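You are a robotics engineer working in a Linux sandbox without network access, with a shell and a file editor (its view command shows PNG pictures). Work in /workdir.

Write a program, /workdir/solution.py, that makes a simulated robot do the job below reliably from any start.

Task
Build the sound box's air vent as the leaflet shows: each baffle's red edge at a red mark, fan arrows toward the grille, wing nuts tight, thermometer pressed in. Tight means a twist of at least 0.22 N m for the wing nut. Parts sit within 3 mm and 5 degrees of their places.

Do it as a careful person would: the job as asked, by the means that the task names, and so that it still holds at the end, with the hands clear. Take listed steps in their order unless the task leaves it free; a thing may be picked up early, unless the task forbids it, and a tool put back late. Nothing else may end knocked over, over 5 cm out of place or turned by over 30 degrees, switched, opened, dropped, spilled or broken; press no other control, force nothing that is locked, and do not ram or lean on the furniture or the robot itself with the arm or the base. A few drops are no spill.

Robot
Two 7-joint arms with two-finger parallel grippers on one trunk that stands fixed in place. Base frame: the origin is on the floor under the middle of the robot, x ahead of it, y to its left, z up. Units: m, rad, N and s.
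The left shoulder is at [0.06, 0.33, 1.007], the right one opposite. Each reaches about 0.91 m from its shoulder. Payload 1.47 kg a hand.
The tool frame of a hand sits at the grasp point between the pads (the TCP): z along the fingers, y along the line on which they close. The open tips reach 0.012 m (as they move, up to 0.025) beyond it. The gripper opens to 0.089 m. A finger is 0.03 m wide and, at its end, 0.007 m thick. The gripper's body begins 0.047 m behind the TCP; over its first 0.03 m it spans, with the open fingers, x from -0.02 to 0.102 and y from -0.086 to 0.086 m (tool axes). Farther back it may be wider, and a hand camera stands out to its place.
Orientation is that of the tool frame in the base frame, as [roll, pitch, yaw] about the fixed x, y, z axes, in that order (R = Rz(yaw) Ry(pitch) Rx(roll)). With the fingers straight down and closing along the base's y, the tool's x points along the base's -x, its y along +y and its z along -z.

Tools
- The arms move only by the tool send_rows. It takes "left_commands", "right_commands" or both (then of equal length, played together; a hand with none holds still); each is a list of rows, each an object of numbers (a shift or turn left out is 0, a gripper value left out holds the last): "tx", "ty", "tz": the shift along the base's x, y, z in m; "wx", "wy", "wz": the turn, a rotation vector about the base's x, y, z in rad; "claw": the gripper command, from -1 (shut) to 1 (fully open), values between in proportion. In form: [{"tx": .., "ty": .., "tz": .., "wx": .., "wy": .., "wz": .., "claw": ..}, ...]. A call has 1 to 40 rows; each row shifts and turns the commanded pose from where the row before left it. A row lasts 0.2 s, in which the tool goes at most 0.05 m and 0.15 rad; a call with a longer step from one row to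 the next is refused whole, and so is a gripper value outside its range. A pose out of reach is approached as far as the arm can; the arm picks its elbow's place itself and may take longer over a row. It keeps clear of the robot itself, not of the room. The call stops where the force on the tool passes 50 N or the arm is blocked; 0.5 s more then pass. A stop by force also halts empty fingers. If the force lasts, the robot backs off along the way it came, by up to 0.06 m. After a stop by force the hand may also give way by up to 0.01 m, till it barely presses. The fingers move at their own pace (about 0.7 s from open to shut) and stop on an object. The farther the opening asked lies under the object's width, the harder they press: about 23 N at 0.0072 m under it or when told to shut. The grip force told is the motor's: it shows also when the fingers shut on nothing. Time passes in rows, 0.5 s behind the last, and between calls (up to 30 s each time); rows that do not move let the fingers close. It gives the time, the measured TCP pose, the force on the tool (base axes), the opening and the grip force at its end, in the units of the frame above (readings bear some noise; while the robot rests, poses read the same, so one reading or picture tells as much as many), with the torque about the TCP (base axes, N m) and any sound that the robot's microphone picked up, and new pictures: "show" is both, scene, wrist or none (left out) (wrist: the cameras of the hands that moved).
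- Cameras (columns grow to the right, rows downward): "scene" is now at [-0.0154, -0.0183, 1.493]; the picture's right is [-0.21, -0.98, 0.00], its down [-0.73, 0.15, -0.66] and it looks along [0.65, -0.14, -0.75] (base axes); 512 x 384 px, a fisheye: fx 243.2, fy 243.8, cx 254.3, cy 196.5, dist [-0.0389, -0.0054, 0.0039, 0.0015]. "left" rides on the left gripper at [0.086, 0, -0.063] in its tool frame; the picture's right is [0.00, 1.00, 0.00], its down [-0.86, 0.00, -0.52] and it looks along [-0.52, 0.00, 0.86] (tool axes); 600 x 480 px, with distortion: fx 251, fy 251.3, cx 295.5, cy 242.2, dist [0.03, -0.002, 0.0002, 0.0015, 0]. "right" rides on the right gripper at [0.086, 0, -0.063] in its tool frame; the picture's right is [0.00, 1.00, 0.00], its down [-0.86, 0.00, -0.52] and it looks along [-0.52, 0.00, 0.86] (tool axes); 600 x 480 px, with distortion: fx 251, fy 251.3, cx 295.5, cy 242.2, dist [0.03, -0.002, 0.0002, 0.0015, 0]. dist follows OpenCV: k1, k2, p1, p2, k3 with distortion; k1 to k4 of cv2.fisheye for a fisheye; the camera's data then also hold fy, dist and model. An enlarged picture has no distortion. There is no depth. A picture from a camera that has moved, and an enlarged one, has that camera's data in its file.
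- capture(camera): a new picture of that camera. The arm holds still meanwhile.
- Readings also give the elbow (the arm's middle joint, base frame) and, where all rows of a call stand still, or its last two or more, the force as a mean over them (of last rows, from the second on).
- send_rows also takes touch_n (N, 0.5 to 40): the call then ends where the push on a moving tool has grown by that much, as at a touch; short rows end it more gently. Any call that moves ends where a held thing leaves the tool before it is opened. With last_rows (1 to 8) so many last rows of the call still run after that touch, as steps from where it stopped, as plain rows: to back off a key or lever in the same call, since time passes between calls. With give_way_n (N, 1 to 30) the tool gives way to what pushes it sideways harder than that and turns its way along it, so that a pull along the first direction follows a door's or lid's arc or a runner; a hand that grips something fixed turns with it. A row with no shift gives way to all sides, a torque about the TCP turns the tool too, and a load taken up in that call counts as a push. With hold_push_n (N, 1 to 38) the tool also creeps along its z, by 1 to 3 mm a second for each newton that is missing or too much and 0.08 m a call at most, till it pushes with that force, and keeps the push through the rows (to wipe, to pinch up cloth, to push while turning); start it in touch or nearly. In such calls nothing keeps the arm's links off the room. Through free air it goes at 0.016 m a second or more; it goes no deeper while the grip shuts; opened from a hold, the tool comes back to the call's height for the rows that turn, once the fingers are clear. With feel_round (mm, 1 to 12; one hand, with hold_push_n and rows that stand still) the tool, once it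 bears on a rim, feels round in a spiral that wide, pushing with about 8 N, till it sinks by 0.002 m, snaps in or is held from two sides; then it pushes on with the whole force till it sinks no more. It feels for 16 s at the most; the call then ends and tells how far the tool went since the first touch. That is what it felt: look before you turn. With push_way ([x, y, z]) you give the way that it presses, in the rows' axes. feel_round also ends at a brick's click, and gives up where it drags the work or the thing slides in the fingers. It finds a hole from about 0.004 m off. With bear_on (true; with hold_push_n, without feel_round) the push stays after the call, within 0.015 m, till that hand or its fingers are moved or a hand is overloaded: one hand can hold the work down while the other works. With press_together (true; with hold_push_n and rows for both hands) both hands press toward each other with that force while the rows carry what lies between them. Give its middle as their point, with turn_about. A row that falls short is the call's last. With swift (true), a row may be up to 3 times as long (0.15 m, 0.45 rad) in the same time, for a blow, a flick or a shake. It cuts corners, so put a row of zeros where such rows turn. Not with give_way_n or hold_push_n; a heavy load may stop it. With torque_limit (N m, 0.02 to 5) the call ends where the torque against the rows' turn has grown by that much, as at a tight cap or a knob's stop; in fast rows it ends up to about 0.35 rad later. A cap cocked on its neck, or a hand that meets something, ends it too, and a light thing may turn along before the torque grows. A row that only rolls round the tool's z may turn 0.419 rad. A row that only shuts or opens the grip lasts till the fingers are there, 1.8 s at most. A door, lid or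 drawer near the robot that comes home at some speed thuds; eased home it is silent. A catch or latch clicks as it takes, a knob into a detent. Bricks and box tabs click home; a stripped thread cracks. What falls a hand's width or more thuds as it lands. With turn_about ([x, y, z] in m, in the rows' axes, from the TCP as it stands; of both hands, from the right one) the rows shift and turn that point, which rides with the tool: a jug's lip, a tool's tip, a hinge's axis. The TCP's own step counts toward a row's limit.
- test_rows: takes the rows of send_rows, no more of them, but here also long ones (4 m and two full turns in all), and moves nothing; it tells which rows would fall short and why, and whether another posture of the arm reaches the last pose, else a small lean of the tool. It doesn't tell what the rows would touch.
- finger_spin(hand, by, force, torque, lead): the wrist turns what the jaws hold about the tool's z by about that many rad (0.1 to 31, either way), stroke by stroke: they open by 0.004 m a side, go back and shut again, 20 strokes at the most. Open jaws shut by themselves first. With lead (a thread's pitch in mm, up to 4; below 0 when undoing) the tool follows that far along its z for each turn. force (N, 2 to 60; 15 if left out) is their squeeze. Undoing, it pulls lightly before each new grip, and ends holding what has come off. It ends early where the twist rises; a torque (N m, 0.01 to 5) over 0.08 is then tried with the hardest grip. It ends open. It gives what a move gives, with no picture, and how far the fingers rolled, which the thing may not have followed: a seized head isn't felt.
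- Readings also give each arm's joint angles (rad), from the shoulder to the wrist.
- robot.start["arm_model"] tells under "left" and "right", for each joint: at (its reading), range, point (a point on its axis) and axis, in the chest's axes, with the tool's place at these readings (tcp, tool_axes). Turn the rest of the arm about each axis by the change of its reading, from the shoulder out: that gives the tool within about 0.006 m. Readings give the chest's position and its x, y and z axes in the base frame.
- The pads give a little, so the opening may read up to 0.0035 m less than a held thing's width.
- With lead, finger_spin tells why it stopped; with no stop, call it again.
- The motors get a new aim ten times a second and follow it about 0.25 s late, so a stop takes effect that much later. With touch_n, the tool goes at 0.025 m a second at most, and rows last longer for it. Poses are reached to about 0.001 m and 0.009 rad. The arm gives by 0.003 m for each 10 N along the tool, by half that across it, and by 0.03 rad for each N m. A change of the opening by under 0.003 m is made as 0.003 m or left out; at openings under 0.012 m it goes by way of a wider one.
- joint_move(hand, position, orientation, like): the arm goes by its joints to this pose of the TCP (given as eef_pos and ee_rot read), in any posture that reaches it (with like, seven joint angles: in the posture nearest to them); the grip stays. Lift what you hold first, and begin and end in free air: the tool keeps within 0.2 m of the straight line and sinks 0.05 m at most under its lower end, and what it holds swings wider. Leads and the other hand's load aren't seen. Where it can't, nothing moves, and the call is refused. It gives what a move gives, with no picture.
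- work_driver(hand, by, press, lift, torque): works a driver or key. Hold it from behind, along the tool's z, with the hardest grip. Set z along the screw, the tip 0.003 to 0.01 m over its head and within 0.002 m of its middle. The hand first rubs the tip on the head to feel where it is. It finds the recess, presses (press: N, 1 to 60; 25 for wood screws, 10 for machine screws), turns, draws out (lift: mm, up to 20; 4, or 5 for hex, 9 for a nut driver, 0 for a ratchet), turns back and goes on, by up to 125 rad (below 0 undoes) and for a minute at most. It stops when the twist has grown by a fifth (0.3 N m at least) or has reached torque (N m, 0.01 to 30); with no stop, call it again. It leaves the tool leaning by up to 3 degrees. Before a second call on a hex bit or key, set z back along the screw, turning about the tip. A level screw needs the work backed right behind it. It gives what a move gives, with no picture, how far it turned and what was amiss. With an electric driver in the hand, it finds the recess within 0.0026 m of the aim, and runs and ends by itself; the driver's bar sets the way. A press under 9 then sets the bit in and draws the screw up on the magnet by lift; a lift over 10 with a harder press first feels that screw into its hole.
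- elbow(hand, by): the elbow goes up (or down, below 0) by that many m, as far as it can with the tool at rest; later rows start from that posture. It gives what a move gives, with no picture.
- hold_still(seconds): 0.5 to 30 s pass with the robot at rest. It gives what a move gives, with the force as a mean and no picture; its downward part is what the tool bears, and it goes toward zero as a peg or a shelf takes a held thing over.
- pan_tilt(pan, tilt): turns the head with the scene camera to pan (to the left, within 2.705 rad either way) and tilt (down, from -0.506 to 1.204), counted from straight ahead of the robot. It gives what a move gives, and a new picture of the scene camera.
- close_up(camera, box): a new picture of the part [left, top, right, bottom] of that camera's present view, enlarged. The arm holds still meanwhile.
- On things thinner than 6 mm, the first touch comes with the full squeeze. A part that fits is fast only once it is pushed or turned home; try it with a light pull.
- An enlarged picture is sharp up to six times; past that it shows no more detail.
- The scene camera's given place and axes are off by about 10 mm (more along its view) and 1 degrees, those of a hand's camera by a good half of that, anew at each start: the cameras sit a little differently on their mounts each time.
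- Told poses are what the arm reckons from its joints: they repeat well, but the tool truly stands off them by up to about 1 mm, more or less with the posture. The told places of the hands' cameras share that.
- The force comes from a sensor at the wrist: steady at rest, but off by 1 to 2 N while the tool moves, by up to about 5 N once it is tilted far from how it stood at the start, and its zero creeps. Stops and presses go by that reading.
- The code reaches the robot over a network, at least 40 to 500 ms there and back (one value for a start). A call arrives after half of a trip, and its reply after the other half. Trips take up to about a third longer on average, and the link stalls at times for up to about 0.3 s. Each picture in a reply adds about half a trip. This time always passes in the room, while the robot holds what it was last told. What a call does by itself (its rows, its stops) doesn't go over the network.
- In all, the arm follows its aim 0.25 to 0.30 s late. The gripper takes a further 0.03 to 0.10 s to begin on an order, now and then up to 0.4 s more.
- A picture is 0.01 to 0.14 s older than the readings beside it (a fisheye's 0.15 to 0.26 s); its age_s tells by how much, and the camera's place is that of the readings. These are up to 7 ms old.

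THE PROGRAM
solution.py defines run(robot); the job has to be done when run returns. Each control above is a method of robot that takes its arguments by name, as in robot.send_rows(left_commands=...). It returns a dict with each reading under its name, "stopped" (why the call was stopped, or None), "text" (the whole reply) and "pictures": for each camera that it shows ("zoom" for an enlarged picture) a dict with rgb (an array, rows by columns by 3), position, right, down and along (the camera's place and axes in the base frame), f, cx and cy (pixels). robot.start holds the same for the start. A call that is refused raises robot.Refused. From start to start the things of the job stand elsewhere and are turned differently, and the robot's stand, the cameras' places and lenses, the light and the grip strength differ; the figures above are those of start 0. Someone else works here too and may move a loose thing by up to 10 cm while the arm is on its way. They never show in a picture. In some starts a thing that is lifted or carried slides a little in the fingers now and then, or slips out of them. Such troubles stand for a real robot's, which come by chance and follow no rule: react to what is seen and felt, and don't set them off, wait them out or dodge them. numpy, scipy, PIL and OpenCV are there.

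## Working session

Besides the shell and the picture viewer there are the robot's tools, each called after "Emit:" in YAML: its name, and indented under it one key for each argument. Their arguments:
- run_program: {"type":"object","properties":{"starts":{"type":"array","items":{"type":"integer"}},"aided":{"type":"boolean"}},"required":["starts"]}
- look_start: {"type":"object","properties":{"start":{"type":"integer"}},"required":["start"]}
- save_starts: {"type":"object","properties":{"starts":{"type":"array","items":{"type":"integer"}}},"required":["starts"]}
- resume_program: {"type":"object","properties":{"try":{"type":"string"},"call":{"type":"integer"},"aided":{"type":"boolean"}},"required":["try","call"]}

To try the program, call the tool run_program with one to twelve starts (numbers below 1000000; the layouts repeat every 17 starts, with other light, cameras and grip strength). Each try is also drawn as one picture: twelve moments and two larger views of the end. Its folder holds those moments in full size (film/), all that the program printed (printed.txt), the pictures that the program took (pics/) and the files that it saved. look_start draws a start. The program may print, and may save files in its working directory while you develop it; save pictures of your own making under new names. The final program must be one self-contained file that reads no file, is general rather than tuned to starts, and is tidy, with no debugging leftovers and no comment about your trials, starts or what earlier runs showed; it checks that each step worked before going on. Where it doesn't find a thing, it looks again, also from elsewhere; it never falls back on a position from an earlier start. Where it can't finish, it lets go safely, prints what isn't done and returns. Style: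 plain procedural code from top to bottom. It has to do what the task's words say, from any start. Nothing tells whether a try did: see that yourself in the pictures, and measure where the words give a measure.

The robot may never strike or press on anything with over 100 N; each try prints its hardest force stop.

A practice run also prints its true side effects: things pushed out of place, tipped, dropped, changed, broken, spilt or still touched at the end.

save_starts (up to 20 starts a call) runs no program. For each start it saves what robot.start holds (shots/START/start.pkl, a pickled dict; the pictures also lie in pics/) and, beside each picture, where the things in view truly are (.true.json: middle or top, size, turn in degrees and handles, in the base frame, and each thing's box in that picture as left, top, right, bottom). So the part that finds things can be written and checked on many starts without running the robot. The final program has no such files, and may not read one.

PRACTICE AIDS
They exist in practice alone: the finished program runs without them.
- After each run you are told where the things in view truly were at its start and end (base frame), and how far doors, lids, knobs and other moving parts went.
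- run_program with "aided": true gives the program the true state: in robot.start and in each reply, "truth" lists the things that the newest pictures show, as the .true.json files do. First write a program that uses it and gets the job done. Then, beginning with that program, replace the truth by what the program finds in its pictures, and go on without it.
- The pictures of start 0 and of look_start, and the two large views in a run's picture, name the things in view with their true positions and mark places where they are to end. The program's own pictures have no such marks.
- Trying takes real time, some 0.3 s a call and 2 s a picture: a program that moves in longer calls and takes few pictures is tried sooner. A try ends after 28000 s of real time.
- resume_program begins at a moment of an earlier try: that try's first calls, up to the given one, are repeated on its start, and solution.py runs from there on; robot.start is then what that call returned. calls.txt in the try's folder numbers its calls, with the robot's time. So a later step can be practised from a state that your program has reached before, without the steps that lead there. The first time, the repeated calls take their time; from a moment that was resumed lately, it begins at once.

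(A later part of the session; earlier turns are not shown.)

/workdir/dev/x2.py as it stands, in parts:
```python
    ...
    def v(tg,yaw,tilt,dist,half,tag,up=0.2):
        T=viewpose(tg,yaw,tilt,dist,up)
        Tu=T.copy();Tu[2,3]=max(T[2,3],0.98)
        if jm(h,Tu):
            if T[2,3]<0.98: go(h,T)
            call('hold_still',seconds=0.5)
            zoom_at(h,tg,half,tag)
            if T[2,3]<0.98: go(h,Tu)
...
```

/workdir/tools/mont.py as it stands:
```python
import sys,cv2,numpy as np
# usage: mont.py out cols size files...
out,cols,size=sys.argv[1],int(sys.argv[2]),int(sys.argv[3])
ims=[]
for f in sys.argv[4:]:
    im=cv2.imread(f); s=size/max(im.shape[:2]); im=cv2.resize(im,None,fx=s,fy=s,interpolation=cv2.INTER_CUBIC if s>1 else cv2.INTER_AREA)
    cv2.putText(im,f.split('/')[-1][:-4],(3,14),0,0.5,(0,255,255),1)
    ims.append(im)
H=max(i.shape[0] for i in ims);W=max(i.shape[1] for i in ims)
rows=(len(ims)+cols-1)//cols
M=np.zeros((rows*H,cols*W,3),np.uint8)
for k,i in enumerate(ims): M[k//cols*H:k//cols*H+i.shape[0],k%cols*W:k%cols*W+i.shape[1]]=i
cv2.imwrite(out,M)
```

Emit:
run_program:
  starts: [1]
  aided: true

```text
start 1: the program ran to its end; ended at 168 s after 139 calls; force stops 0; side effects: none; picture: runs/005_start1/film.png
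truly, at the start (base frame, m): plywood duct middle [0.581, -0.095, 0.79], turned -87.0 degrees; green grille middle [0.408, -0.412, 0.781], turned -89.0 degrees; fan middle [0.357, -0.592, 0.776], turned 136.0 degrees; baffle board middle [0.447, 0.319, 0.781], turned -78.0 degrees; baffle board middle [0.458, 0.271, 0.781], turned -78.0 degrees; baffle board middle [0.468, 0.222, 0.781], turned -78.0 degrees; baffle board middle [0.479, 0.173, 0.781], turned -78.0 degrees; dust filter middle [0.407, -0.352, 0.781], turned -89.0 degrees; duct lid middle [0.352, -0.094, 0.746], turned -91.0 degrees; wing nut middle [0.624, -0.345, 0.799], turned 8.0 degrees; wing nut middle [0.631, -0.399, 0.799], turned 8.0 degrees; dial thermometer middle [0.525, -0.541, 0.742], turned 26.0 degrees; baffle holder middle [0.463, 0.246, 0.741], turned -78.0 degrees; fan holder middle [0.408, -0.417, 0.741], turned -89.0 degrees; wing nut holder middle [0.632, -0.404, 0.762], turned -82.0 degrees
truly, at the end (base frame, m): plywood duct middle [0.581, -0.095, 0.79], turned -87.0 degrees; green grille middle [0.408, -0.412, 0.781], turned -89.0 degrees; fan middle [0.357, -0.592, 0.776], turned 136.0 degrees; baffle board middle [0.447, 0.319, 0.781], turned -78.0 degrees; baffle board middle [0.458, 0.271, 0.781], turned -78.0 degrees; baffle board middle [0.468, 0.222, 0.781], turned -78.0 degrees; baffle board middle [0.479, 0.173, 0.781], turned -78.0 degrees; dust filter middle [0.407, -0.352, 0.781], turned -89.0 degrees; duct lid middle [0.352, -0.094, 0.746], turned -91.0 degrees; wing nut middle [0.624, -0.345, 0.799], turned 8.0 degrees; fan holder middle [0.408, -0.417, 0.741], turned -89.0 degrees; wing nut holder middle [0.632, -0.404, 0.762], turned -82.0 degrees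; leaflet middle [0.826, -0.129, 0.863], turned -82.0 degrees
eft joints allow a turn about the tool's z of: [4.014, -3.142]"]
go left [0.4202 0.1605 0.98  ] err [0.0002 0.0002 0.0006] [ 0.0011 -0.0021 -0.0015] [0.3, -0.4, -0.1] [0.03, 0.04, 0.01] 0.0888 None ['time: 126.2', "left joints allow a turn about the tool's z of: [4.014, -3.142]"]
jm left [0.4284 0.4066 0.98  ] err [-0.0013  0.0006  0.0005] [-0.004   0.0039 -0.0006] [-0.768, -0.209, 0.216, 2.281, 0.628, 1.351, 0.988] ['time: 128.6']
go left [0.4284 0.4066 0.917 ] err [ 0.0016  0.0001 -0.0009] [ 0.0037 -0.0021  0.0002] [0.6, -0.5, 0.2] [0.11, 0.13, -0.04] 0.0888 None ['time: 130.4', "left joints allow a turn about the tool's z of: [3.84, -2.094]"]
go left [0.4284 0.4066 0.98  ] err [ 0.0001 -0.0004  0.0005] [ 0.0017 -0.0001  0.0002] [0.8, -0.3, 0.1] [0.07, 0.16, -0.06] 0.0888 None ['time: 133.6', "left joints allow a turn about the tool's z of: [4.014, -2.094]"]
jm left [0.4534 0.2294 0.9983] err [-0.0001  0.0001  0.0006] [ 0.0006 -0.0015  0.0002] [-0.456, -0.353, 0.709, 2.239, 0.068, 1.126, 1.246] ['time: 135.2']
jm left [0.5802 0.0207 1.0492] err [-0.0003  0.0005  0.0005] [ 0.0036  0.002  -0.0018] [0.504, 0.489, 0.047, 1.148, -0.021, 1.508, 2.173] ['time: 138.7']
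jm left [0.5283 0.0143 1.0432] err [-0.0001 -0.0005  0.0006] [ 0.0033  0.0015 -0.0019] [-0.342, 0.335, 1.134, 1.649, -0.421, 1.22, -2.445] ['time: 146.0']
jm left [0.5946 0.0129 1.0492] err [0.0001 0.0001 0.0009] [ 0.0016  0.004  -0.0004] [0.792, 0.599, -0.44, 1.026, 0.237, 1.562, 0.944] ['time: 152.0']
jm left [0.45 0.3  1.05] err [ 0.0005 -0.0003  0.0001] [ 0.0016  0.002  -0.0002] [-0.042, -0.3, 0.103, 2.108, 0.03, 1.333, 1.618] ['time: 155.4']
jm left [0.45   0.1017 1.1704] err [ 0.0008 -0.      0.0005] [-0.0009  0.0037 -0.0027] [0.487, -0.321, -0.337, 2.091, 0.953, 1.3, 1.482] ['time: 157.3']
jm right [ 0.45 -0.2   1.05] err [ 0.0005 -0.0005  0.0004] [-0.0006 -0.001  -0.002 ] [-0.211, -0.26, 0.469, 2.042, 0.12, 1.335, 0.215] ['time: 160.6']
jm right [ 0.45 -0.2   1.05] err [-0.0001 -0.0009  0.0008] [0.0016 0.     0.0012] [-1.258, -0.862, 1.079, 1.988, 0.735, 1.634, 1.253] ['time: 163.0']
claw 0 0.0448 0.0 [0.2, -0.2, 0.0] [0.03, 0.04, 0.0] ['time: 164.4', "right joints allow a turn about the tool's z of: [2.094, -4.887]"]
claw -0.5 0.0216 0.0 [0.0, 0.1, 0.1] [-0.01, 0.01, 0.0] ['time: 165.8', "right joints allow a turn about the tool's z of: [2.094, -4.887]"]
claw -1 0.0 23.0 [0.0, -0.1, -0.1] [0.01, 0.0, 0.0] ['time: 167.2', "right joints allow a turn about the tool's z of: [2.094, -4.887]"]
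```

```bash
cd /workdir; d=$(ls -d runs/* | tail -1); ls $d/pics/*.png | wc -l; grep -n -i -E "refus|claw|reach" $d/printed.txt
```

```text
42
6:REFUSED it found no way there; nothing moved
68:claw 0 0.0448 0.0 [0.2, -0.2, 0.0] [0.03, 0.04, 0.0] ['time: 164.4', "right joints allow a turn about the tool's z of: [2.094, -4.887]"]
69:claw -0.5 0.0216 0.0 [0.0, 0.1, 0.1] [-0.01, 0.01, 0.0] ['time: 165.8', "right joints allow a turn about the tool's z of: [2.094, -4.887]"]
70:claw -1 0.0 23.0 [0.0, -0.1, -0.1] [0.01, 0.0, 0.0] ['time: 167.2', "right joints allow a turn about the tool's z of: [2.094, -4.887]"]
```

```bash
cd /workdir; cat > tools/ba.py <<'E'
import pickle,numpy as np,cv2,sys
from scipy.spatial.transform import Rotation as Rot
from scipy.optimize import least_squares
np.set_printoptions(precision=4,suppress=True,linewidth=160)
inv=np.linalg.inv
def mk(R,p):
    T=np.eye(4);T[:3,:3]=R;T[:3,3]=p;return T
def camT(p): return mk(Rot.from_matrix(np.array([p['right'],p['down'],p['along']]).T).as_matrix(),p['position'])
def ex(x): return mk(Rot.from_rotvec(x[3:6]).as_matrix(),x[:3])
if __name__=='__main__':
    L=pickle.load(open('runs/005_start1/log.pkl','rb'))
    for i,p in enumerate(L):
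        X=inv(p['tool'])@camT(p)
        print(i,p['cam'],p['tag'],X[:3,3],Rot.from_matrix(X[:3,:3]).as_euler('xyz',degrees=True),p['f'],p['cx'],p['cy'],p['rgb'].shape,np.round(p['box']))
E
python3 tools/ba.py; d=runs/005_start1/pics; f=($(ls $d/*zoom.png)); python3 tools/mont.py pics/m.png 3 600 ${f[@]:0:9}; python3 tools/mont.py pics/m2.png 5 390 ${f[@]:9:30}
```

```text
0 right ducttop [ 0.0858 -0.0012 -0.0629] [-31.0379   0.032   90.1621] 861.9 302.0 325.1 (479, 600, 3) [226. 147. 366. 287.]
1 right ducttop [ 0.086  -0.001  -0.0629] [-31.0699  -0.0624  90.12  ] 862.3 302.0 328.5 (479, 600, 3) [225. 147. 365. 287.]
2 right ducttop [ 0.0862 -0.0012 -0.0628] [-31.1568  -0.0229  90.1561] 862.3 302.0 328.5 (479, 600, 3) [225. 147. 365. 287.]
3 right ductside [ 0.085  -0.0001 -0.0626] [-31.2812  -0.0379  90.0725] 756.7 301.7 388.9 (479, 600, 3) [216. 113. 376. 273.]
4 right ductside [ 0.0853 -0.     -0.0627] [-31.1803  -0.0823  90.1095] 756.7 298.9 392.1 (479, 600, 3) [217. 112. 377. 272.]
5 right ductside [ 0.0853 -0.     -0.0626] [-31.2965  -0.0155  90.1036] 756.7 298.9 392.1 (479, 600, 3) [217. 112. 377. 272.]
6 right duct [ 0.0861  0.0014 -0.0628] [-31.1651   0.0698  90.1252] 606.2 301.5 361.1 (479, 600, 3) [196.  91. 396. 291.]
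7 right duct [ 0.0872  0.0001 -0.0626] [-31.0844   0.1451  90.0974] 606.2 301.5 361.1 (479, 600, 3) [195.  92. 395. 292.]
8 right ductend [ 0.0864 -0.0013 -0.0631] [-31.0615  -0.1046  90.0516] 864.3 302.0 417.3 (479, 600, 3) [226. 121. 366. 261.]
9 right lidtop [ 0.086  -0.0009 -0.0627] [-31.1371  -0.0152  90.221 ] 861.9 305.3 325.1 (479, 600, 3) [224. 147. 364. 287.]
10 right lidtop [ 0.0859 -0.001  -0.0632] [-31.0685  -0.0529  90.1329] 862.3 298.5 328.5 (479, 600, 3) [226. 147. 366. 287.]
11 right lidtop [ 0.086  -0.0015 -0.063 ] [-31.1205   0.0015  90.1618] 862.3 298.5 328.5 (479, 600, 3) [226. 147. 366. 287.]
12 right lidside [ 0.0875 -0.0002 -0.063 ] [-31.0817   0.0432  90.092 ] 1007.1 302.1 439.3 (479, 600, 3) [235. 132. 355. 252.]
13 right nut [ 0.0865 -0.0009 -0.0628] [-31.1294  -0.1866  90.0398] 1509.6 308.9 533.8 (479, 600, 3) [255. 153. 335. 233.]
14 right nut [ 0.0863 -0.0012 -0.0627] [-31.1438  -0.0285  90.1297] 1511.1 308.9 540.1 (479, 600, 3) [255. 152. 335. 232.]
15 right nut [ 0.0851 -0.0005 -0.0625] [-31.1635  -0.1426  90.1145] 1509.6 297.0 545.7 (479, 600, 3) [256. 152. 336. 232.]
16 right th [ 0.0851 -0.0005 -0.0631] [-31.2168  -0.0244  90.1279] 1209.1 297.6 479.7 (479, 600, 3) [246. 142. 346. 242.]
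17 right th [ 0.0865 -0.0013 -0.0629] [-31.0957  -0.0839  90.0545] 1209.1 302.5 479.7 (479, 600, 3) [245. 142. 345. 242.]
18 right th [ 0.0872  0.0003 -0.0634] [-31.0066  -0.0318  90.1298] 1209.1 302.5 489.3 (479, 600, 3) [246. 141. 346. 241.]
19 right grille [ 0.0863 -0.0011 -0.0627] [-31.1234  -0.1387  90.0493] 864.3 302.0 414.1 (479, 600, 3) [226. 122. 366. 262.]
20 right filter [ 0.0863  0.0011 -0.0626] [-31.1492   0.0314  90.2005] 864.3 298.4 417.3 (479, 600, 3) [226. 121. 366. 261.]
21 right grille [ 0.0873  0.0002 -0.0623] [-31.0981   0.0383  90.1567] 606.2 301.5 358.6 (479, 600, 3) [196.  92. 396. 292.]
22 left baffle [ 0.0855 -0.001  -0.0622] [-31.0769  -0.1723  90.1274] 864.3 305.2 414.1 (479, 600, 3) [225. 121. 365. 261.]
23 left baffle [ 0.0869 -0.0013 -0.0625] [-31.0335   0.1048  90.0829] 864.3 302.0 414.1 (479, 600, 3) [225. 121. 365. 261.]
24 left baffle [ 0.0873  0.0011 -0.0636] [-31.1775   0.1019  90.1264] 863.9 298.4 410.6 (479, 600, 3) [227. 123. 367. 263.]
25 left baffle [ 0.0876  0.     -0.0628] [-31.1192   0.1698  90.0716] 551.6 301.5 349.8 (479, 600, 3) [186.  82. 406. 302.]
26 left duct [ 0.0874  0.001  -0.0627] [-31.1775   0.0686  90.132 ] 606.2 301.5 361.1 (479, 600, 3) [196.  92. 396. 292.]
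27 left duct [ 0.0856  0.0013 -0.0629] [-31.2026  -0.019   90.1736] 606.2 299.3 358.6 (479, 600, 3) [196.  92. 396. 292.]
28 left duct [ 0.0874 -0.0006 -0.063 ] [-31.1021   0.0843  90.112 ] 606.2 301.5 356.3 (479, 600, 3) [196.  93. 396. 293.]
29 left grip [ 0.0873  0.0011 -0.064 ] [-31.1685  -0.0062  90.148 ] 466.4 301.3 239.7 (479, 600, 3) [165. 113. 425. 373.]
30 left grip [ 0.0873  0.001  -0.0639] [-31.1685  -0.0062  90.148 ] 466.4 301.3 239.7 (479, 600, 3) [165. 113. 425. 373.]
31 left grip [ 0.0873  0.001  -0.0639] [-31.1685  -0.0062  90.148 ] 1206.2 302.5 388.5 (479, 600, 3) [245. 162. 345. 262.]
32 left grip [ 0.0872  0.0011 -0.064 ] [-31.1685  -0.0062  90.148 ] 1005.7 302.1 363.6 (479, 600, 3) [235. 152. 355. 272.]
33 left grip [ 0.0873  0.0011 -0.064 ] [-31.1685  -0.0111  90.1509] 1005.7 302.1 363.6 (479, 600, 3) [235. 152. 355. 272.]
34 right self [ 0.0861 -0.001  -0.0628] [-31.094   -0.0899  90.1599] 256.8 297.1 241.5 (479, 600, 3) [  0   0 600 480]
35 left grip [ 0.0873  0.001  -0.064 ] [-31.1685  -0.0111  90.1509] 1005.7 302.1 363.6 (479, 600, 3) [235. 152. 355. 272.]
36 right self [ 0.0861 -0.001  -0.0628] [-31.0916  -0.0914  90.1546] 256.8 297.1 241.5 (479, 600, 3) [  0   0 600 480]
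37 left grip [ 0.0873  0.001  -0.064 ] [-31.1685  -0.0092  90.1431] 1005.7 302.1 363.6 (479, 600, 3) [235. 152. 355. 272.]
38 right self [ 0.0861 -0.001  -0.0628] [-31.0891  -0.0914  90.1546] 256.8 297.1 241.5 (479, 600, 3) [  0   0 600 480]
```

View /workdir/pics/m.png

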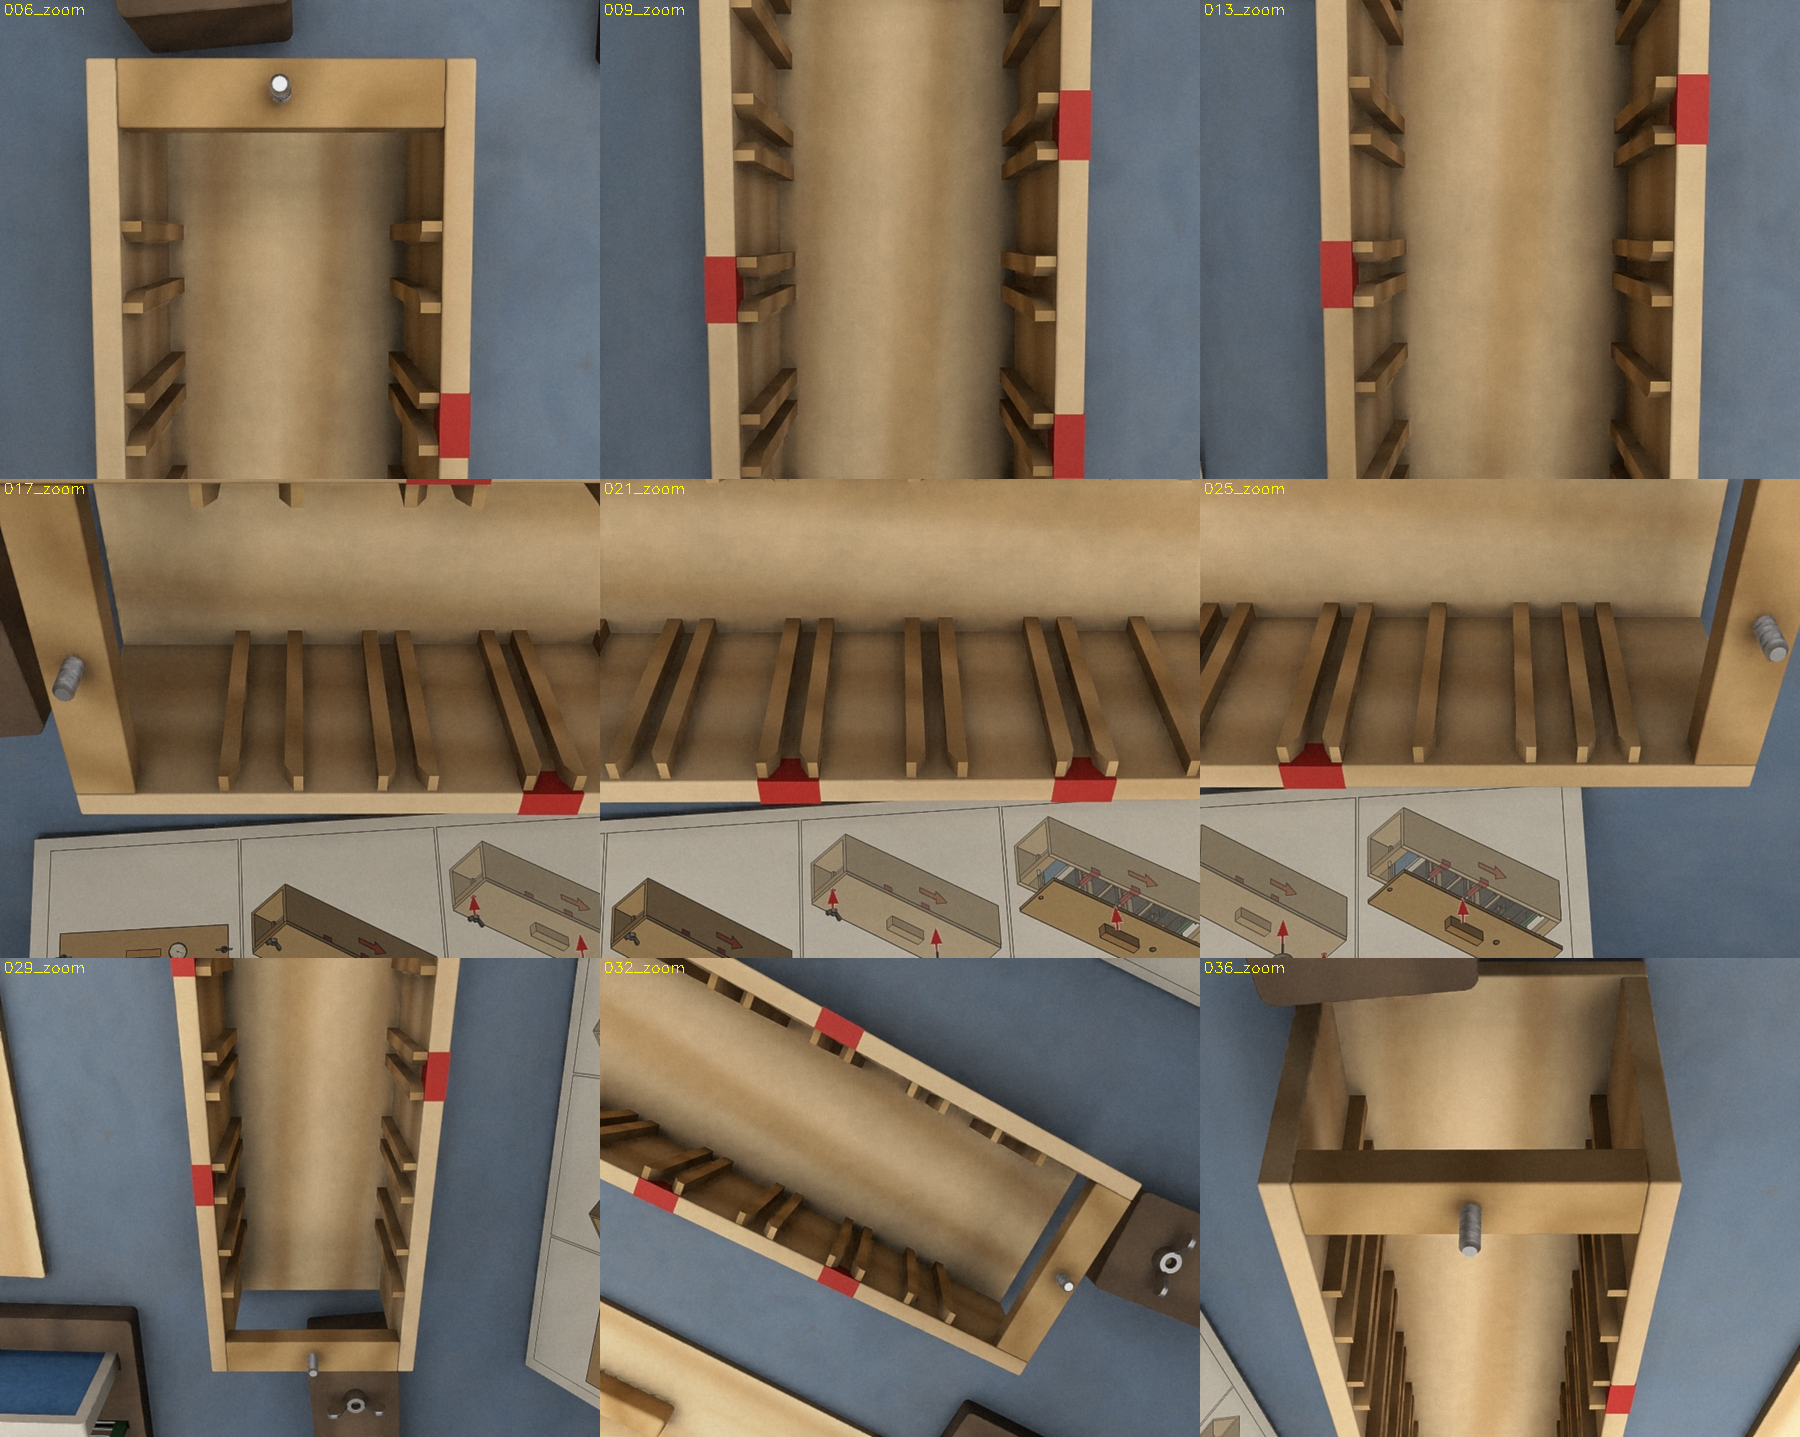

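View /workdir/pics/m2.png

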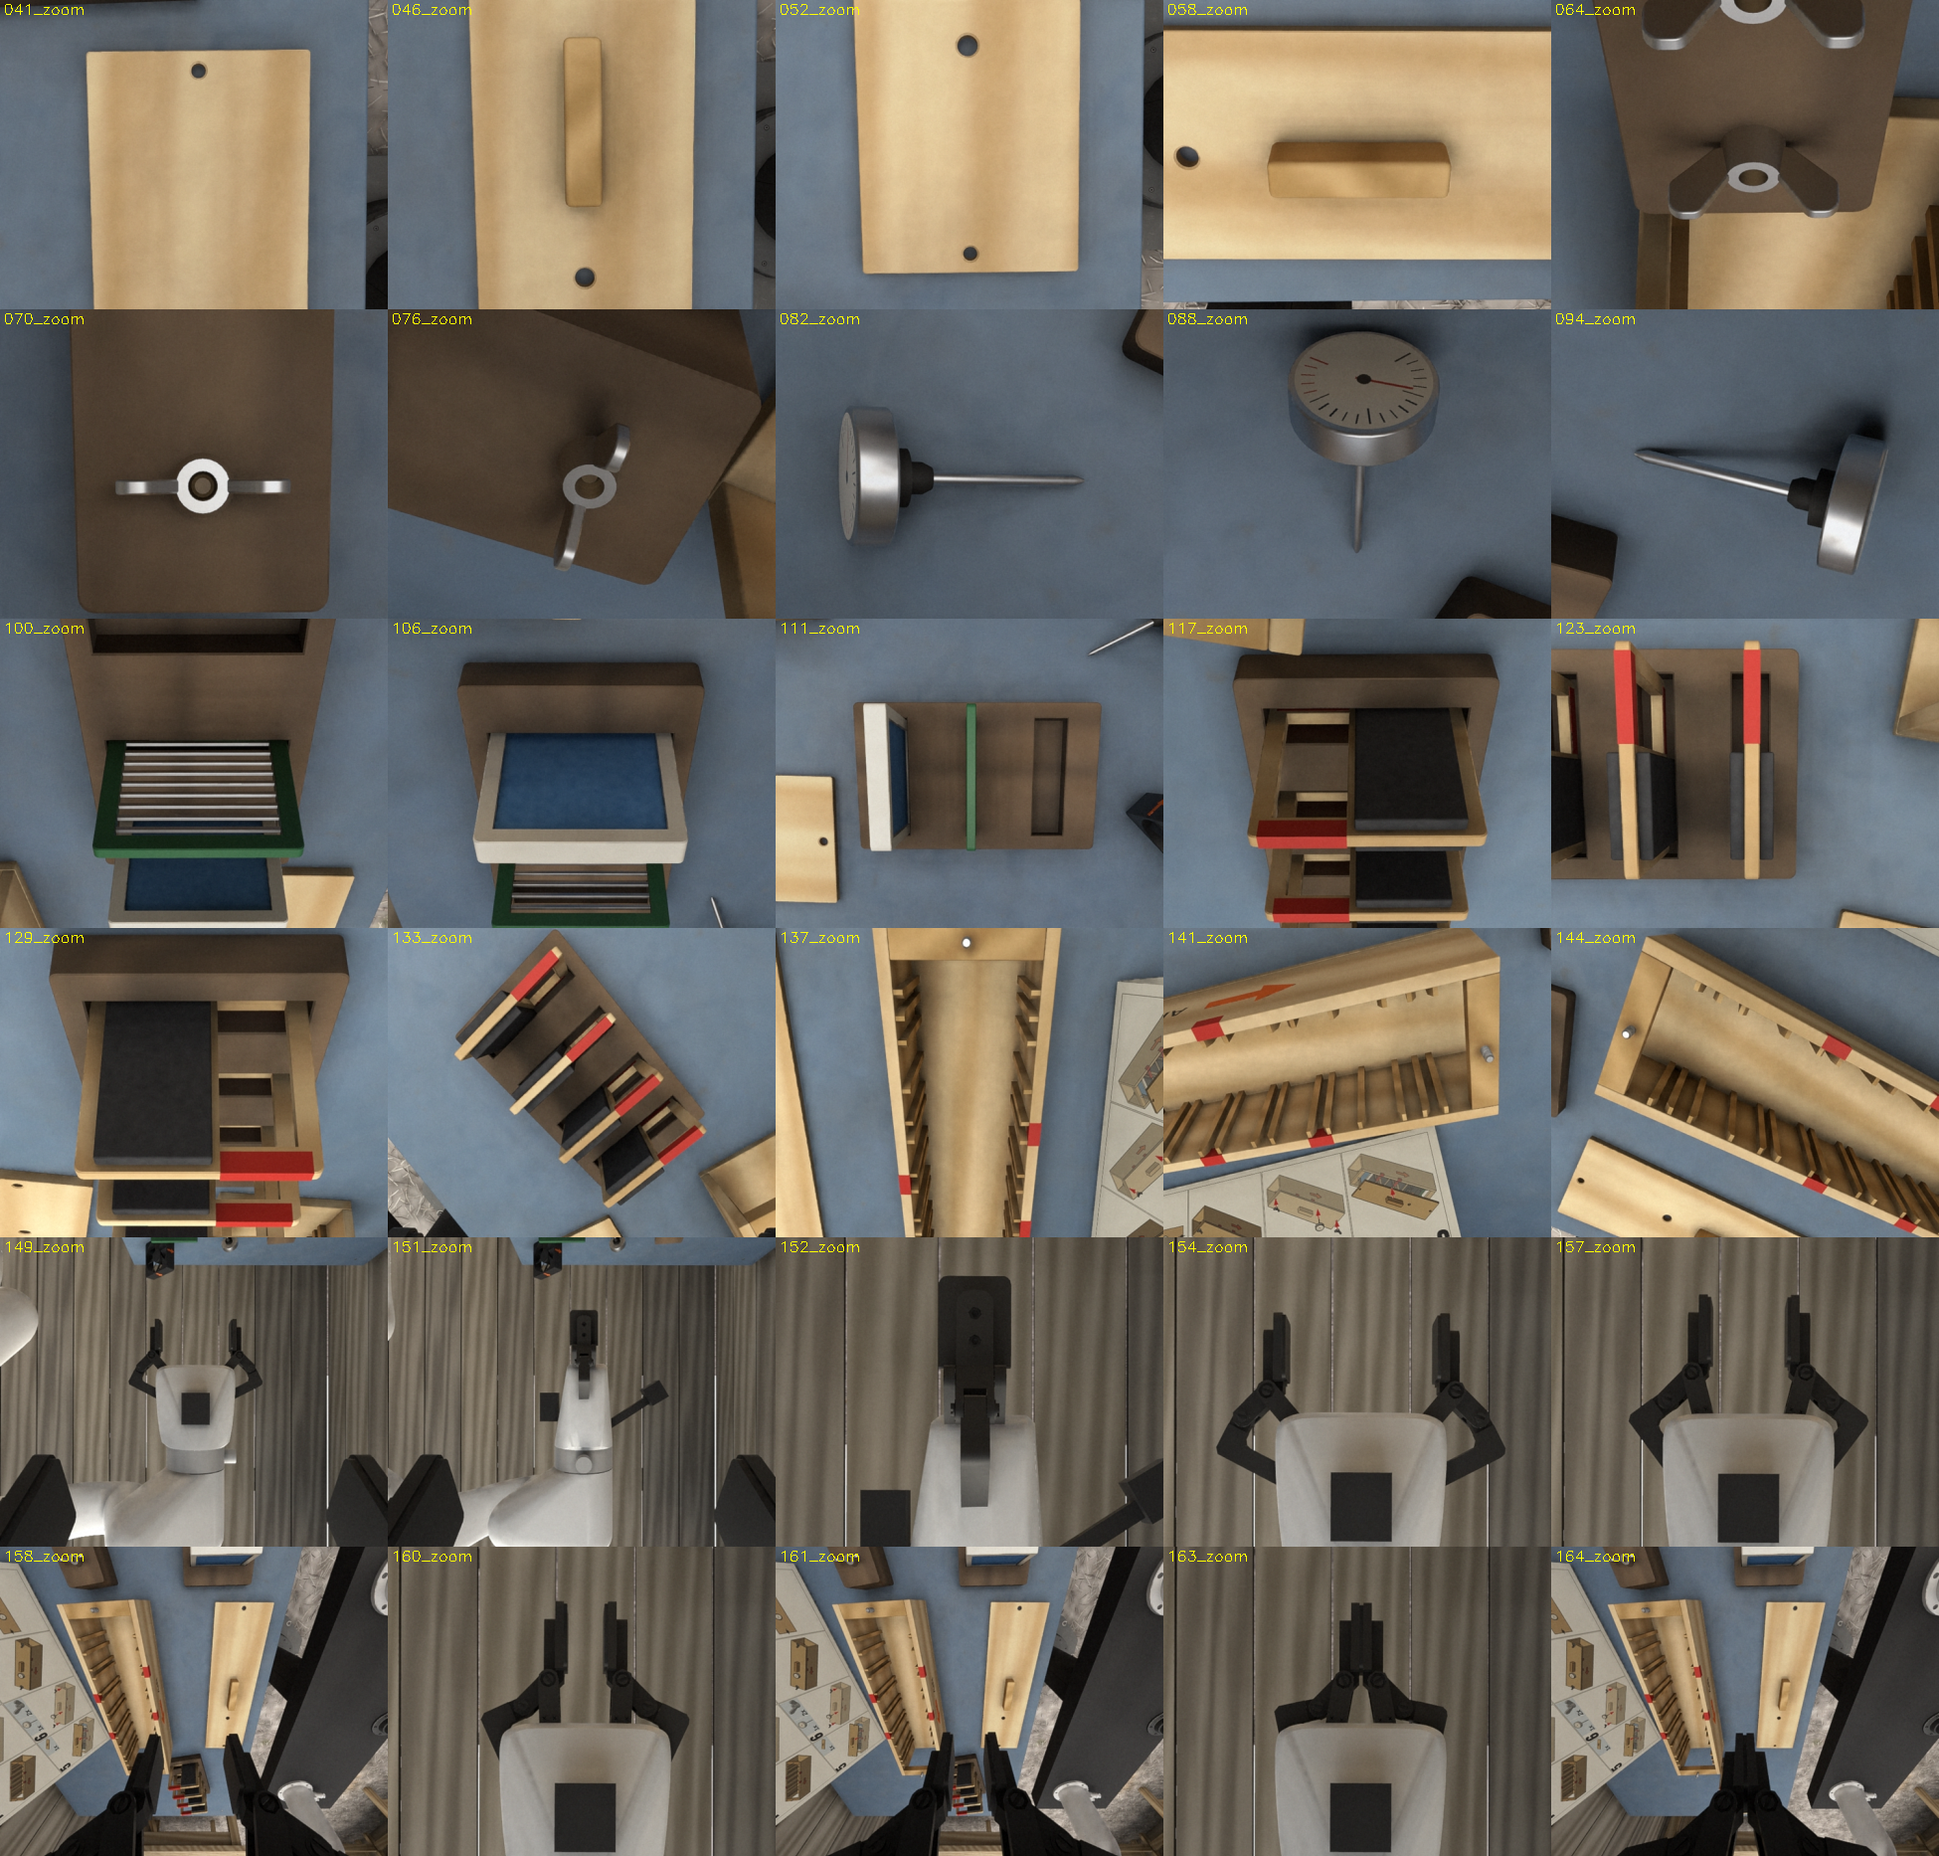

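```bash
cd /workdir; cat > tools/ba2.py <<'E'
import sys;sys.path.insert(0,'tools')
from ba import *
L=pickle.load(open('runs/005_start1/log.pkl','rb'))
# red-mark top corners + hand-picked features: use ortho views first for a rough look
def ortho(p,C,F,z,xr,yr,res):
    xs=np.arange(xr[0],xr[1],res);ys=np.arange(yr[1],yr[0],-res)
    G=np.stack(np.meshgrid(xs,ys),-1);P=np.concatenate([G,np.full(G.shape[:2]+(1,),z),np.ones(G.shape[:2]+(1,))],-1)
    x=P@(inv(C)@F).T
    u=p['cx']+p['f']*x[...,0]/x[...,2];v=p['cy']+p['f']*x[...,1]/x[...,2]
    return cv2.remap(p['rgb'][:,:,::-1],u.astype('f4'),v.astype('f4'),cv2.INTER_CUBIC)
for i in (0,1,2,3,4,5,6,7,8,26,27,28):
    im=L[i]['rgb'].astype(int)
    m=((im[...,0]>140)&(im[...,0]>2.2*im[...,1])).astype('u1')
    n,lab,st,c=cv2.connectedComponentsWithStats(m)
    out=[]
    for k in range(1,n):
        if st[k,4]>200 and st[k,0]>0 and st[k,1]>0 and st[k,0]+st[k,2]<600 and st[k,1]+st[k,3]<479:
            p=L[i];C=camT(p);d=C[:3,:3]@[(c[k,0]-p['cx'])/p['f'],(c[k,1]-p['cy'])/p['f'],1];P=C[:3,3]+d*(0.834-C[2,3])/d[2]
            F=mk(Rot.from_euler('z',93,degrees=True).as_matrix(),[0.581,-0.095,0.73])
            out.append((inv(F)@np.r_[P,1])[:2]*1000)
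    print(i,np.round(out,1).tolist())
E
python3 tools/ba2.py
```

```text
0 [[-84.7, 51.6]]
1 [[-84.4, 51.6], [-36.4, -52.9]]
2 [[11.6, 51.1], [59.7, -53.3]]
3 [[-39.2, -59.3]]
4 [[56.5, -59.2], [-40.2, -59.7]]
5 [[55.7, -60.1]]
6 [[-44.3, -54.1], [-92.4, 51.1]]
7 [[-41.9, -50.3], [5.9, 54.7], [-90.0, 54.5]]
8 [[-81.4, 51.7]]
26 [[59.9, -56.6], [11.4, 50.4]]
27 [[50.4, 71.9], [11.0, 55.9], [59.0, -51.5], [-38.7, -51.1]]
28 [[56.3, -58.9], [7.5, 48.5], [-90.7, 49.0]]
```

```bash
cd /workdir; cat > tools/ba3.py <<'E'
import sys;sys.path.insert(0,'tools')
from ba import *
L=pickle.load(open('runs/005_start1/log.pkl','rb'))
XN=mk(Rot.from_euler('xyz',[-31.14,0,90],degrees=True).as_matrix(),[0.0862,0,-0.0629])
def seg(a,b,n):
    a=np.array(a,float);b=np.array(b,float);s=(np.arange(n)+.5)/n*0.9+0.05
    return np.c_[a+s[:,None]*(b-a),np.tile((b-a)/np.linalg.norm(b-a),(n,1))]
def circ(c,r,n=12):
    a=np.arange(n)*2*np.pi/n
    return np.c_[c[0]+r*np.cos(a),c[1]+r*np.sin(a),c[2]+0*a,-np.sin(a),np.cos(a),0*a]
names='H win bar m0 m1 m2 m3 ml sx sr lt hx hr tx tr hl hw'.split()
d0=np.array([104,48,177,-88,-40,8,56,10,189,2.2,9,189,3.7,72,5,35,8.])
def duct(d):
    H,win,bar,m0,m1,m2,m3,ml,sx,sr=d[:10];E=[]
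    for s in (1,-1):
        E+=[seg([-197,57*s,H],[197,57*s,H],60),seg([-170,win*s,H],[170,win*s,H],40),seg([197*s,-57,H],[197*s,57,H],20),seg([bar*s,-45,H],[bar*s,45,H],12),circ([sx*s,0,120],sr,8)]
    for m,s in ((m0,1),(m1,-1),(m2,1),(m3,-1)):
        for e in (1,-1): E.append(seg([m+e*ml,49*s,H],[m+e*ml,56*s,H],4))
    return np.vstack(E)
def lid(d):
    lt,hx,hr,tx,tr,hl,hw=d[10:];E=[circ([tx,0,lt],tr)]
    for s in (1,-1):
        E+=[seg([-197,57*s,lt],[197,57*s,lt],60),seg([197*s,-57,lt],[197*s,57,lt],20),circ([hx*s,0,lt],hr),seg([-hl,hw*s,33],[hl,hw*s,33],10),seg([hl*s,-hw*.6,33],[hl*s,hw*.6,33],5)]
    return np.vstack(E)
V=[(i,0) for i in (0,1,2,3,4,5,6,7,8,26,27,28)]+[(i,1) for i in (9,10,11,12,6,28)]
def cam(x,i,variant):
    p=L[i];o=0 if p['cam']=='right' else 6
    return (camT(p) if variant==0 else p['tool']@XN)@ex(x[o:o+6])
def frames(x): return [mk(Rot.from_euler('z',x[14+3*k]).as_matrix(),[x[12+3*k],x[13+3*k],0.73+x[19]]) for k in (0,1)]
def proj(x,variant):
    d=x[20:];M=[duct(d),lid(d)];F=frames(x);out=[]
    for i,k in V:
        p=L[i];T=inv(cam(x,i,variant))@F[k]
        def pr(P):
            c=P*1e-3@T[:3,:3].T+T[:3,3];return c[:,:2]/c[:,2:]*p['f']*(1+x[18])+[p['cx'],p['cy']]
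        u=pr(M[k][:,:3]);t=pr(M[k][:,:3]+M[k][:,3:]*.1)-u;t/=np.linalg.norm(t,axis=1)[:,None]
        out.append((u,t))
    return out
IM={i:cv2.GaussianBlur(L[i]['rgb'].astype('f4'),(0,0),0.8) for i,k in V}
def solve(variant):
  x=np.r_[np.zeros(12),0.581,-0.095,np.radians(93),0.352,-0.094,np.radians(89),0,0,d0]
  for it,R in enumerate((22,16,12,8,5,3,3,2.5)):
    obs=[]
    for (i,k),(u,t) in zip(V,proj(x,variant)):
        n=t[:,::-1]*[1,-1];s=np.arange(-R,R+.01,.25)
        G=u[:,None]+s[None,:,None]*n[:,None]
        pf=sum(cv2.remap(IM[i],*(G+o*t[:,None]).astype('f4').transpose(2,0,1),cv2.INTER_CUBIC) for o in (-1.5,0,1.5))/3
        g=np.linalg.norm(pf[:,4:]-pf[:,:-4],axis=2);s=s[2:-2];j=g.argmax(1)
        ok=(g.max(1)>8)&(j>0)&(j<len(s)-1)&(u[:,0]>R+3)&(u[:,0]<596-R)&(u[:,1]>R+3)&(u[:,1]<475-R)
        obs.append((ok,n,u+n*s[j][:,None]))
    def res(x):
        r=[((u-q)*n).sum(1)[ok] for (u,t),(ok,n,q) in zip(proj(x,variant),obs)]
        res.r=r
        w=30 if it<2 else .1
        return np.r_[np.concatenate(r),(x[20:]-d0)*w,x[18]*w*1000,x[19]*1000*w]
    x=least_squares(res,x,loss='cauchy',f_scale=max(R/8,.5),x_scale='jac',max_nfev=15).x
  print('variant',variant,'med res',np.round([np.median(abs(r)) for r in res.r],2))
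  print(x[:6],x[6:12],x[12:20]);print(dict(zip(names,np.round(x[20:],2).tolist())))
  return x
if __name__=='__main__':
  for v in (1,0): x=solve(v)
  pickle.dump(([cam(x,i,0) for i in range(len(L))],frames(x)),open('tools/cams5.pkl','wb'))
E
time python3 tools/ba3.py
```

```text
variant 1 med res [0.28 0.76 0.27 0.54 0.21 0.31 0.27 0.24 0.31 0.24 0.25 0.25 0.23 0.26 0.25 0.26 0.   0.25]
[-0.0008 -0.0035 -0.0044 -0.0008  0.0007  0.0052] [-0.0027  0.0043  0.0042  0.0055  0.0015  0.0008] [ 0.5808 -0.0946  1.6216  0.3516 -0.0937  1.5608  0.0059 -0.0011]
{'H': 105.75, 'win': 48.14, 'bar': 177.24, 'm0': -88.29, 'm1': -40.21, 'm2': 7.67, 'm3': 55.71, 'ml': 9.98, 'sx': 189.53, 'sr': 0.03, 'lt': 9.34, 'hx': 187.0, 'hr': 3.66, 'tx': 74.78, 'tr': 0.05, 'hl': 34.99, 'hw': 8.51}
variant 0 med res [0.39 0.7  0.27 0.28 0.45 0.38 0.27 0.29 0.89 0.28 0.25 0.23 0.26 0.29 0.21 0.47 0.24 0.19]
[-0.001  -0.0047 -0.0018 -0.0043  0.002   0.0034] [-0.0032  0.0044  0.007   0.0067  0.0048 -0.0019] [ 0.5823 -0.0949  1.622   0.3531 -0.0938  1.5597 -0.0032 -0.0022]
{'H': 106.43, 'win': 48.14, 'bar': 177.19, 'm0': -88.13, 'm1': -40.12, 'm2': 8.09, 'm3': 55.81, 'ml': 10.04, 'sx': 190.45, 'sr': -0.01, 'lt': 10.16, 'hx': 187.04, 'hr': 3.64, 'tx': 74.78, 'tr': -0.01, 'hl': 34.98, 'hw': 8.61}
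real	0m51.119s
user	1m6.565s
sys	0m0.790s
```

```bash
cd /workdir; sed -i 's/d0=np.array(\[104,48,177,-88,-40,8,56,10,189,2.2,9,189,3.7,72,5,35,8.\])/d0=np.array([105,48,177,-88,-40,8,56,10,124,2.2,9,187,3.7,80,5,35,8.5])/; s/circ(\[sx\*s,0,120\],sr,8)/circ([187*s,0,sx],sr,8)/; s/w=30 if it<2 else .1/w=30 if it<4 else .1/; s/for v in (1,0)/for v in (0,1)/; s/cam(x,i,0) for i/cam(x,i,1) for i/' tools/ba3.py; OMP_NUM_THREADS=1 python3 tools/ba3.py; sed -i 's/x\[18\]\*w\*1000,x\[19\]\*1000\*w/x[18]*1e5,x[19]*1e5/' tools/ba3.py;  OMP_NUM_THREADS=1 python3 tools/ba3.py
```

```text
variant 0 med res [0.43 0.7  0.34 0.23 0.39 0.36 0.25 0.28 0.99 0.42 0.28 0.25 0.25 0.26 0.23 0.27 0.18 0.22]
[-0.001  -0.0046 -0.0019 -0.004   0.0018  0.0035] [-0.0037  0.0037  0.0071  0.0047  0.0066 -0.0018] [ 0.5823 -0.0949  1.6219  0.3531 -0.0938  1.5597 -0.0023 -0.002 ]
{'H': 106.26, 'win': 48.12, 'bar': 177.18, 'm0': -88.14, 'm1': -40.17, 'm2': 8.03, 'm3': 55.81, 'ml': 10.02, 'sx': 121.93, 'sr': 1.98, 'lt': 9.95, 'hx': 187.03, 'hr': 3.65, 'tx': 80.01, 'tr': 5.15, 'hl': 34.99, 'hw': 8.61}
variant 1 med res [0.32 0.76 0.27 0.73 0.24 0.26 0.25 0.25 0.26 0.24 0.26 0.23 0.25 0.26 0.25 0.27 0.01 0.25]
[-0.0008 -0.0034 -0.0042 -0.0005  0.0008  0.0051] [-0.0027  0.0044  0.0044  0.0056  0.0017  0.0007] [ 0.5808 -0.0946  1.6217  0.3516 -0.0937  1.5608  0.005  -0.0015]
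{'H': 106.26, 'win': 48.14, 'bar': 177.22, 'm0': -88.29, 'm1': -40.21, 'm2': 7.63, 'm3': 55.71, 'ml': 9.98, 'sx': 121.83, 'sr': 1.96, 'lt': 9.8, 'hx': 187.01, 'hr': 3.65, 'tx': 80.02, 'tr': 5.15, 'hl': 35.0, 'hw': 8.6}
variant 0 med res [0.47 0.72 0.3  0.3  0.4  0.42 0.26 0.3  0.8  0.47 0.31 0.24 0.22 0.23 0.21 0.27 0.3  0.22]
[-0.0009 -0.0046 -0.0025 -0.0037  0.0016  0.0034] [-0.0038  0.0037  0.0063  0.0046  0.0068 -0.0018] [ 0.5823 -0.0949  1.622   0.3531 -0.0938  1.5597 -0.     -0.    ]
{'H': 104.23, 'win': 48.12, 'bar': 177.21, 'm0': -88.19, 'm1': -40.21, 'm2': 7.98, 'm3': 55.81, 'ml': 10.03, 'sx': 124.49, 'sr': 1.31, 'lt': 7.88, 'hx': 187.01, 'hr': 3.64, 'tx': 80.01, 'tr': 5.15, 'hl': 35.01, 'hw': 8.46}
variant 1 med res [0.26 0.78 0.48 0.54 0.23 0.3  0.25 0.24 0.27 0.25 0.24 0.25 0.25 0.26 0.25 0.46 0.25 0.25]
[-0.001  -0.0036 -0.0029 -0.0011  0.0014  0.0052] [-0.003   0.0043  0.0059  0.0055  0.0025  0.0009] [ 0.5809 -0.0946  1.6217  0.3516 -0.0937  1.5608  0.     -0.    ]
{'H': 104.72, 'win': 48.14, 'bar': 177.2, 'm0': -88.25, 'm1': -40.19, 'm2': 7.67, 'm3': 55.76, 'ml': 9.98, 'sx': 120.3, 'sr': 1.98, 'lt': 8.34, 'hx': 187.03, 'hr': 3.66, 'tx': 80.02, 'tr': 5.14, 'hl': 35.01, 'hw': 8.43}
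```

```bash
cd /workdir; cat > tools/orth.py <<'E'
import sys;sys.path.insert(0,'tools')
from ba import *
def orth(p,C,o,ex_,ey,xr,yr,res,step=10):
    xs=np.arange(xr[0],xr[1],res);ys=np.arange(yr[1],yr[0],-res)
    X,Y=np.meshgrid(xs,ys);P=np.array(o)+1e-3*(X[...,None]*np.array(ex_)+Y[...,None]*np.array(ey))
    x=(P-C[:3,3])@C[:3,:3]
    u=p['cx']+p['f']*x[...,0]/x[...,2];v=p['cy']+p['f']*x[...,1]/x[...,2]
    im=cv2.remap(p['rgb'][:,:,::-1].copy(),u.astype('f4'),v.astype('f4'),cv2.INTER_CUBIC)
    im=(255*(im/255.)**0.7).astype('u1');g=im.copy()
    for a in range(int(np.ceil(xr[0]/step))*step,int(xr[1]),step):
        c=int(round((a-xr[0])/res));cv2.line(g,(c,0),(c,9999),(0,255,0),1);cv2.putText(im,str(a),(c+1,10),0,0.33,(0,255,255),1)
    for a in range(int(np.ceil(yr[0]/step))*step,int(yr[1]),step):
        c=int(round((yr[1]-a)/res));cv2.line(g,(0,c),(9999,c),(0,255,0),1);cv2.putText(im,str(a),(1,c-1),0,0.33,(0,255,255),1)
    return cv2.addWeighted(im,.8,g,.2,0)
def pack(ims,W):
    rows=[];cur=[];w=0
    for i in ims:
        if w+i.shape[1]>W: rows.append(cur);cur=[];w=0
        cur.append(i);w+=i.shape[1]+4
    rows.append(cur);H=sum(max(i.shape[0] for i in r)+4 for r in rows);M=np.zeros((H,W,3),'u1');y=0
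    for r in rows:
        x=0
        for i in r: M[y:y+i.shape[0],x:x+i.shape[1]]=i;x+=i.shape[1]+4
        y+=max(i.shape[0] for i in r)+4
    return M
def fr(p,yaw): return mk(Rot.from_euler('z',yaw,degrees=True).as_matrix(),p)
if __name__=='__main__':
    L=pickle.load(open('runs/005_start1/log.pkl','rb'));C,(D,Ld)=pickle.load(open('tools/cams5.pkl','rb'))
    def o(i,F,org,a,b,*r): return orth(L[i],C[i],(F@np.r_[np.array(org)*1e-3,1])[:3],F[:3,a],F[:3,b],*r)
    ims=[o(3,D,[0,-42,0],0,2,(-160,-20),(0,115),.22),o(4,D,[0,-42,0],0,2,(-60,80),(0,115),.22),o(5,D,[0,-42,0],0,2,(35,175),(0,115),.22),
      o(0,D,[0,0,105],0,1,(-205,-70),(-62,62),.22),o(5,D,[0,0,105],0,1,(35,205),(-62,0),.22),o(8,D,[-197,0,0],1,2,(-62,62),(0,130),.3)]
    cv2.imwrite('pics/m.png',pack(ims,1930))
    N=fr([0.624,-0.345,0.79],8);B=fr([0.479,0.173,0.781],-78);G=fr([0.408,-0.417,0.73],-89);Th=fr([0.525,-0.541,0.73],116)
    ims=[o(13,N,[0,0,0],0,2,(-25,25),(-8,25),.1,5),o(14,N,[0,0,11],0,1,(-25,25),(-12,12),.1,5),o(18,Th,[0,0,0],0,2,(-45,45),(-5,50),.12,5),
      o(22,B,[3,0,0],1,2,(-55,55),(-55,55),.22),o(23,B,[0,0,47],1,0,(-55,55),(-20,20),.2),o(23,B,[0,0,-29],1,0,(-65,65),(-65,30),.3),o(21,G,[0,0,22],0,1,(-105,105),(-65,65),.35),o(19,G,[-2,0,51],1,2,(-55,55),(-55,55),.3),o(20,G,[-72,0,51],1,2,(-55,55),(-55,55),.3),o(12,Ld,[0,-8,0],0,2,(-45,45),(0,45),.2)]
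    cv2.imwrite('pics/m2.png',pack(ims,1930))
    ims=[o(30,L[38]['tool']@fr([0,0,0],-90),[0,0,0],0,2,(-90,120),(-260,30),.55,20),o(29,L[38]['tool'],[0,0,0],1,2,(-100,100),(-260,30),.55,20)]+[o(i,L[38]['tool'],[0,0,0],1,2,(-10,80),(-110,35),.3) for i in (32,35,37)]
    cv2.imwrite('pics/m3.png',pack(ims,1700))
E
python3 tools/orth.py
```

```text
(no output)
```

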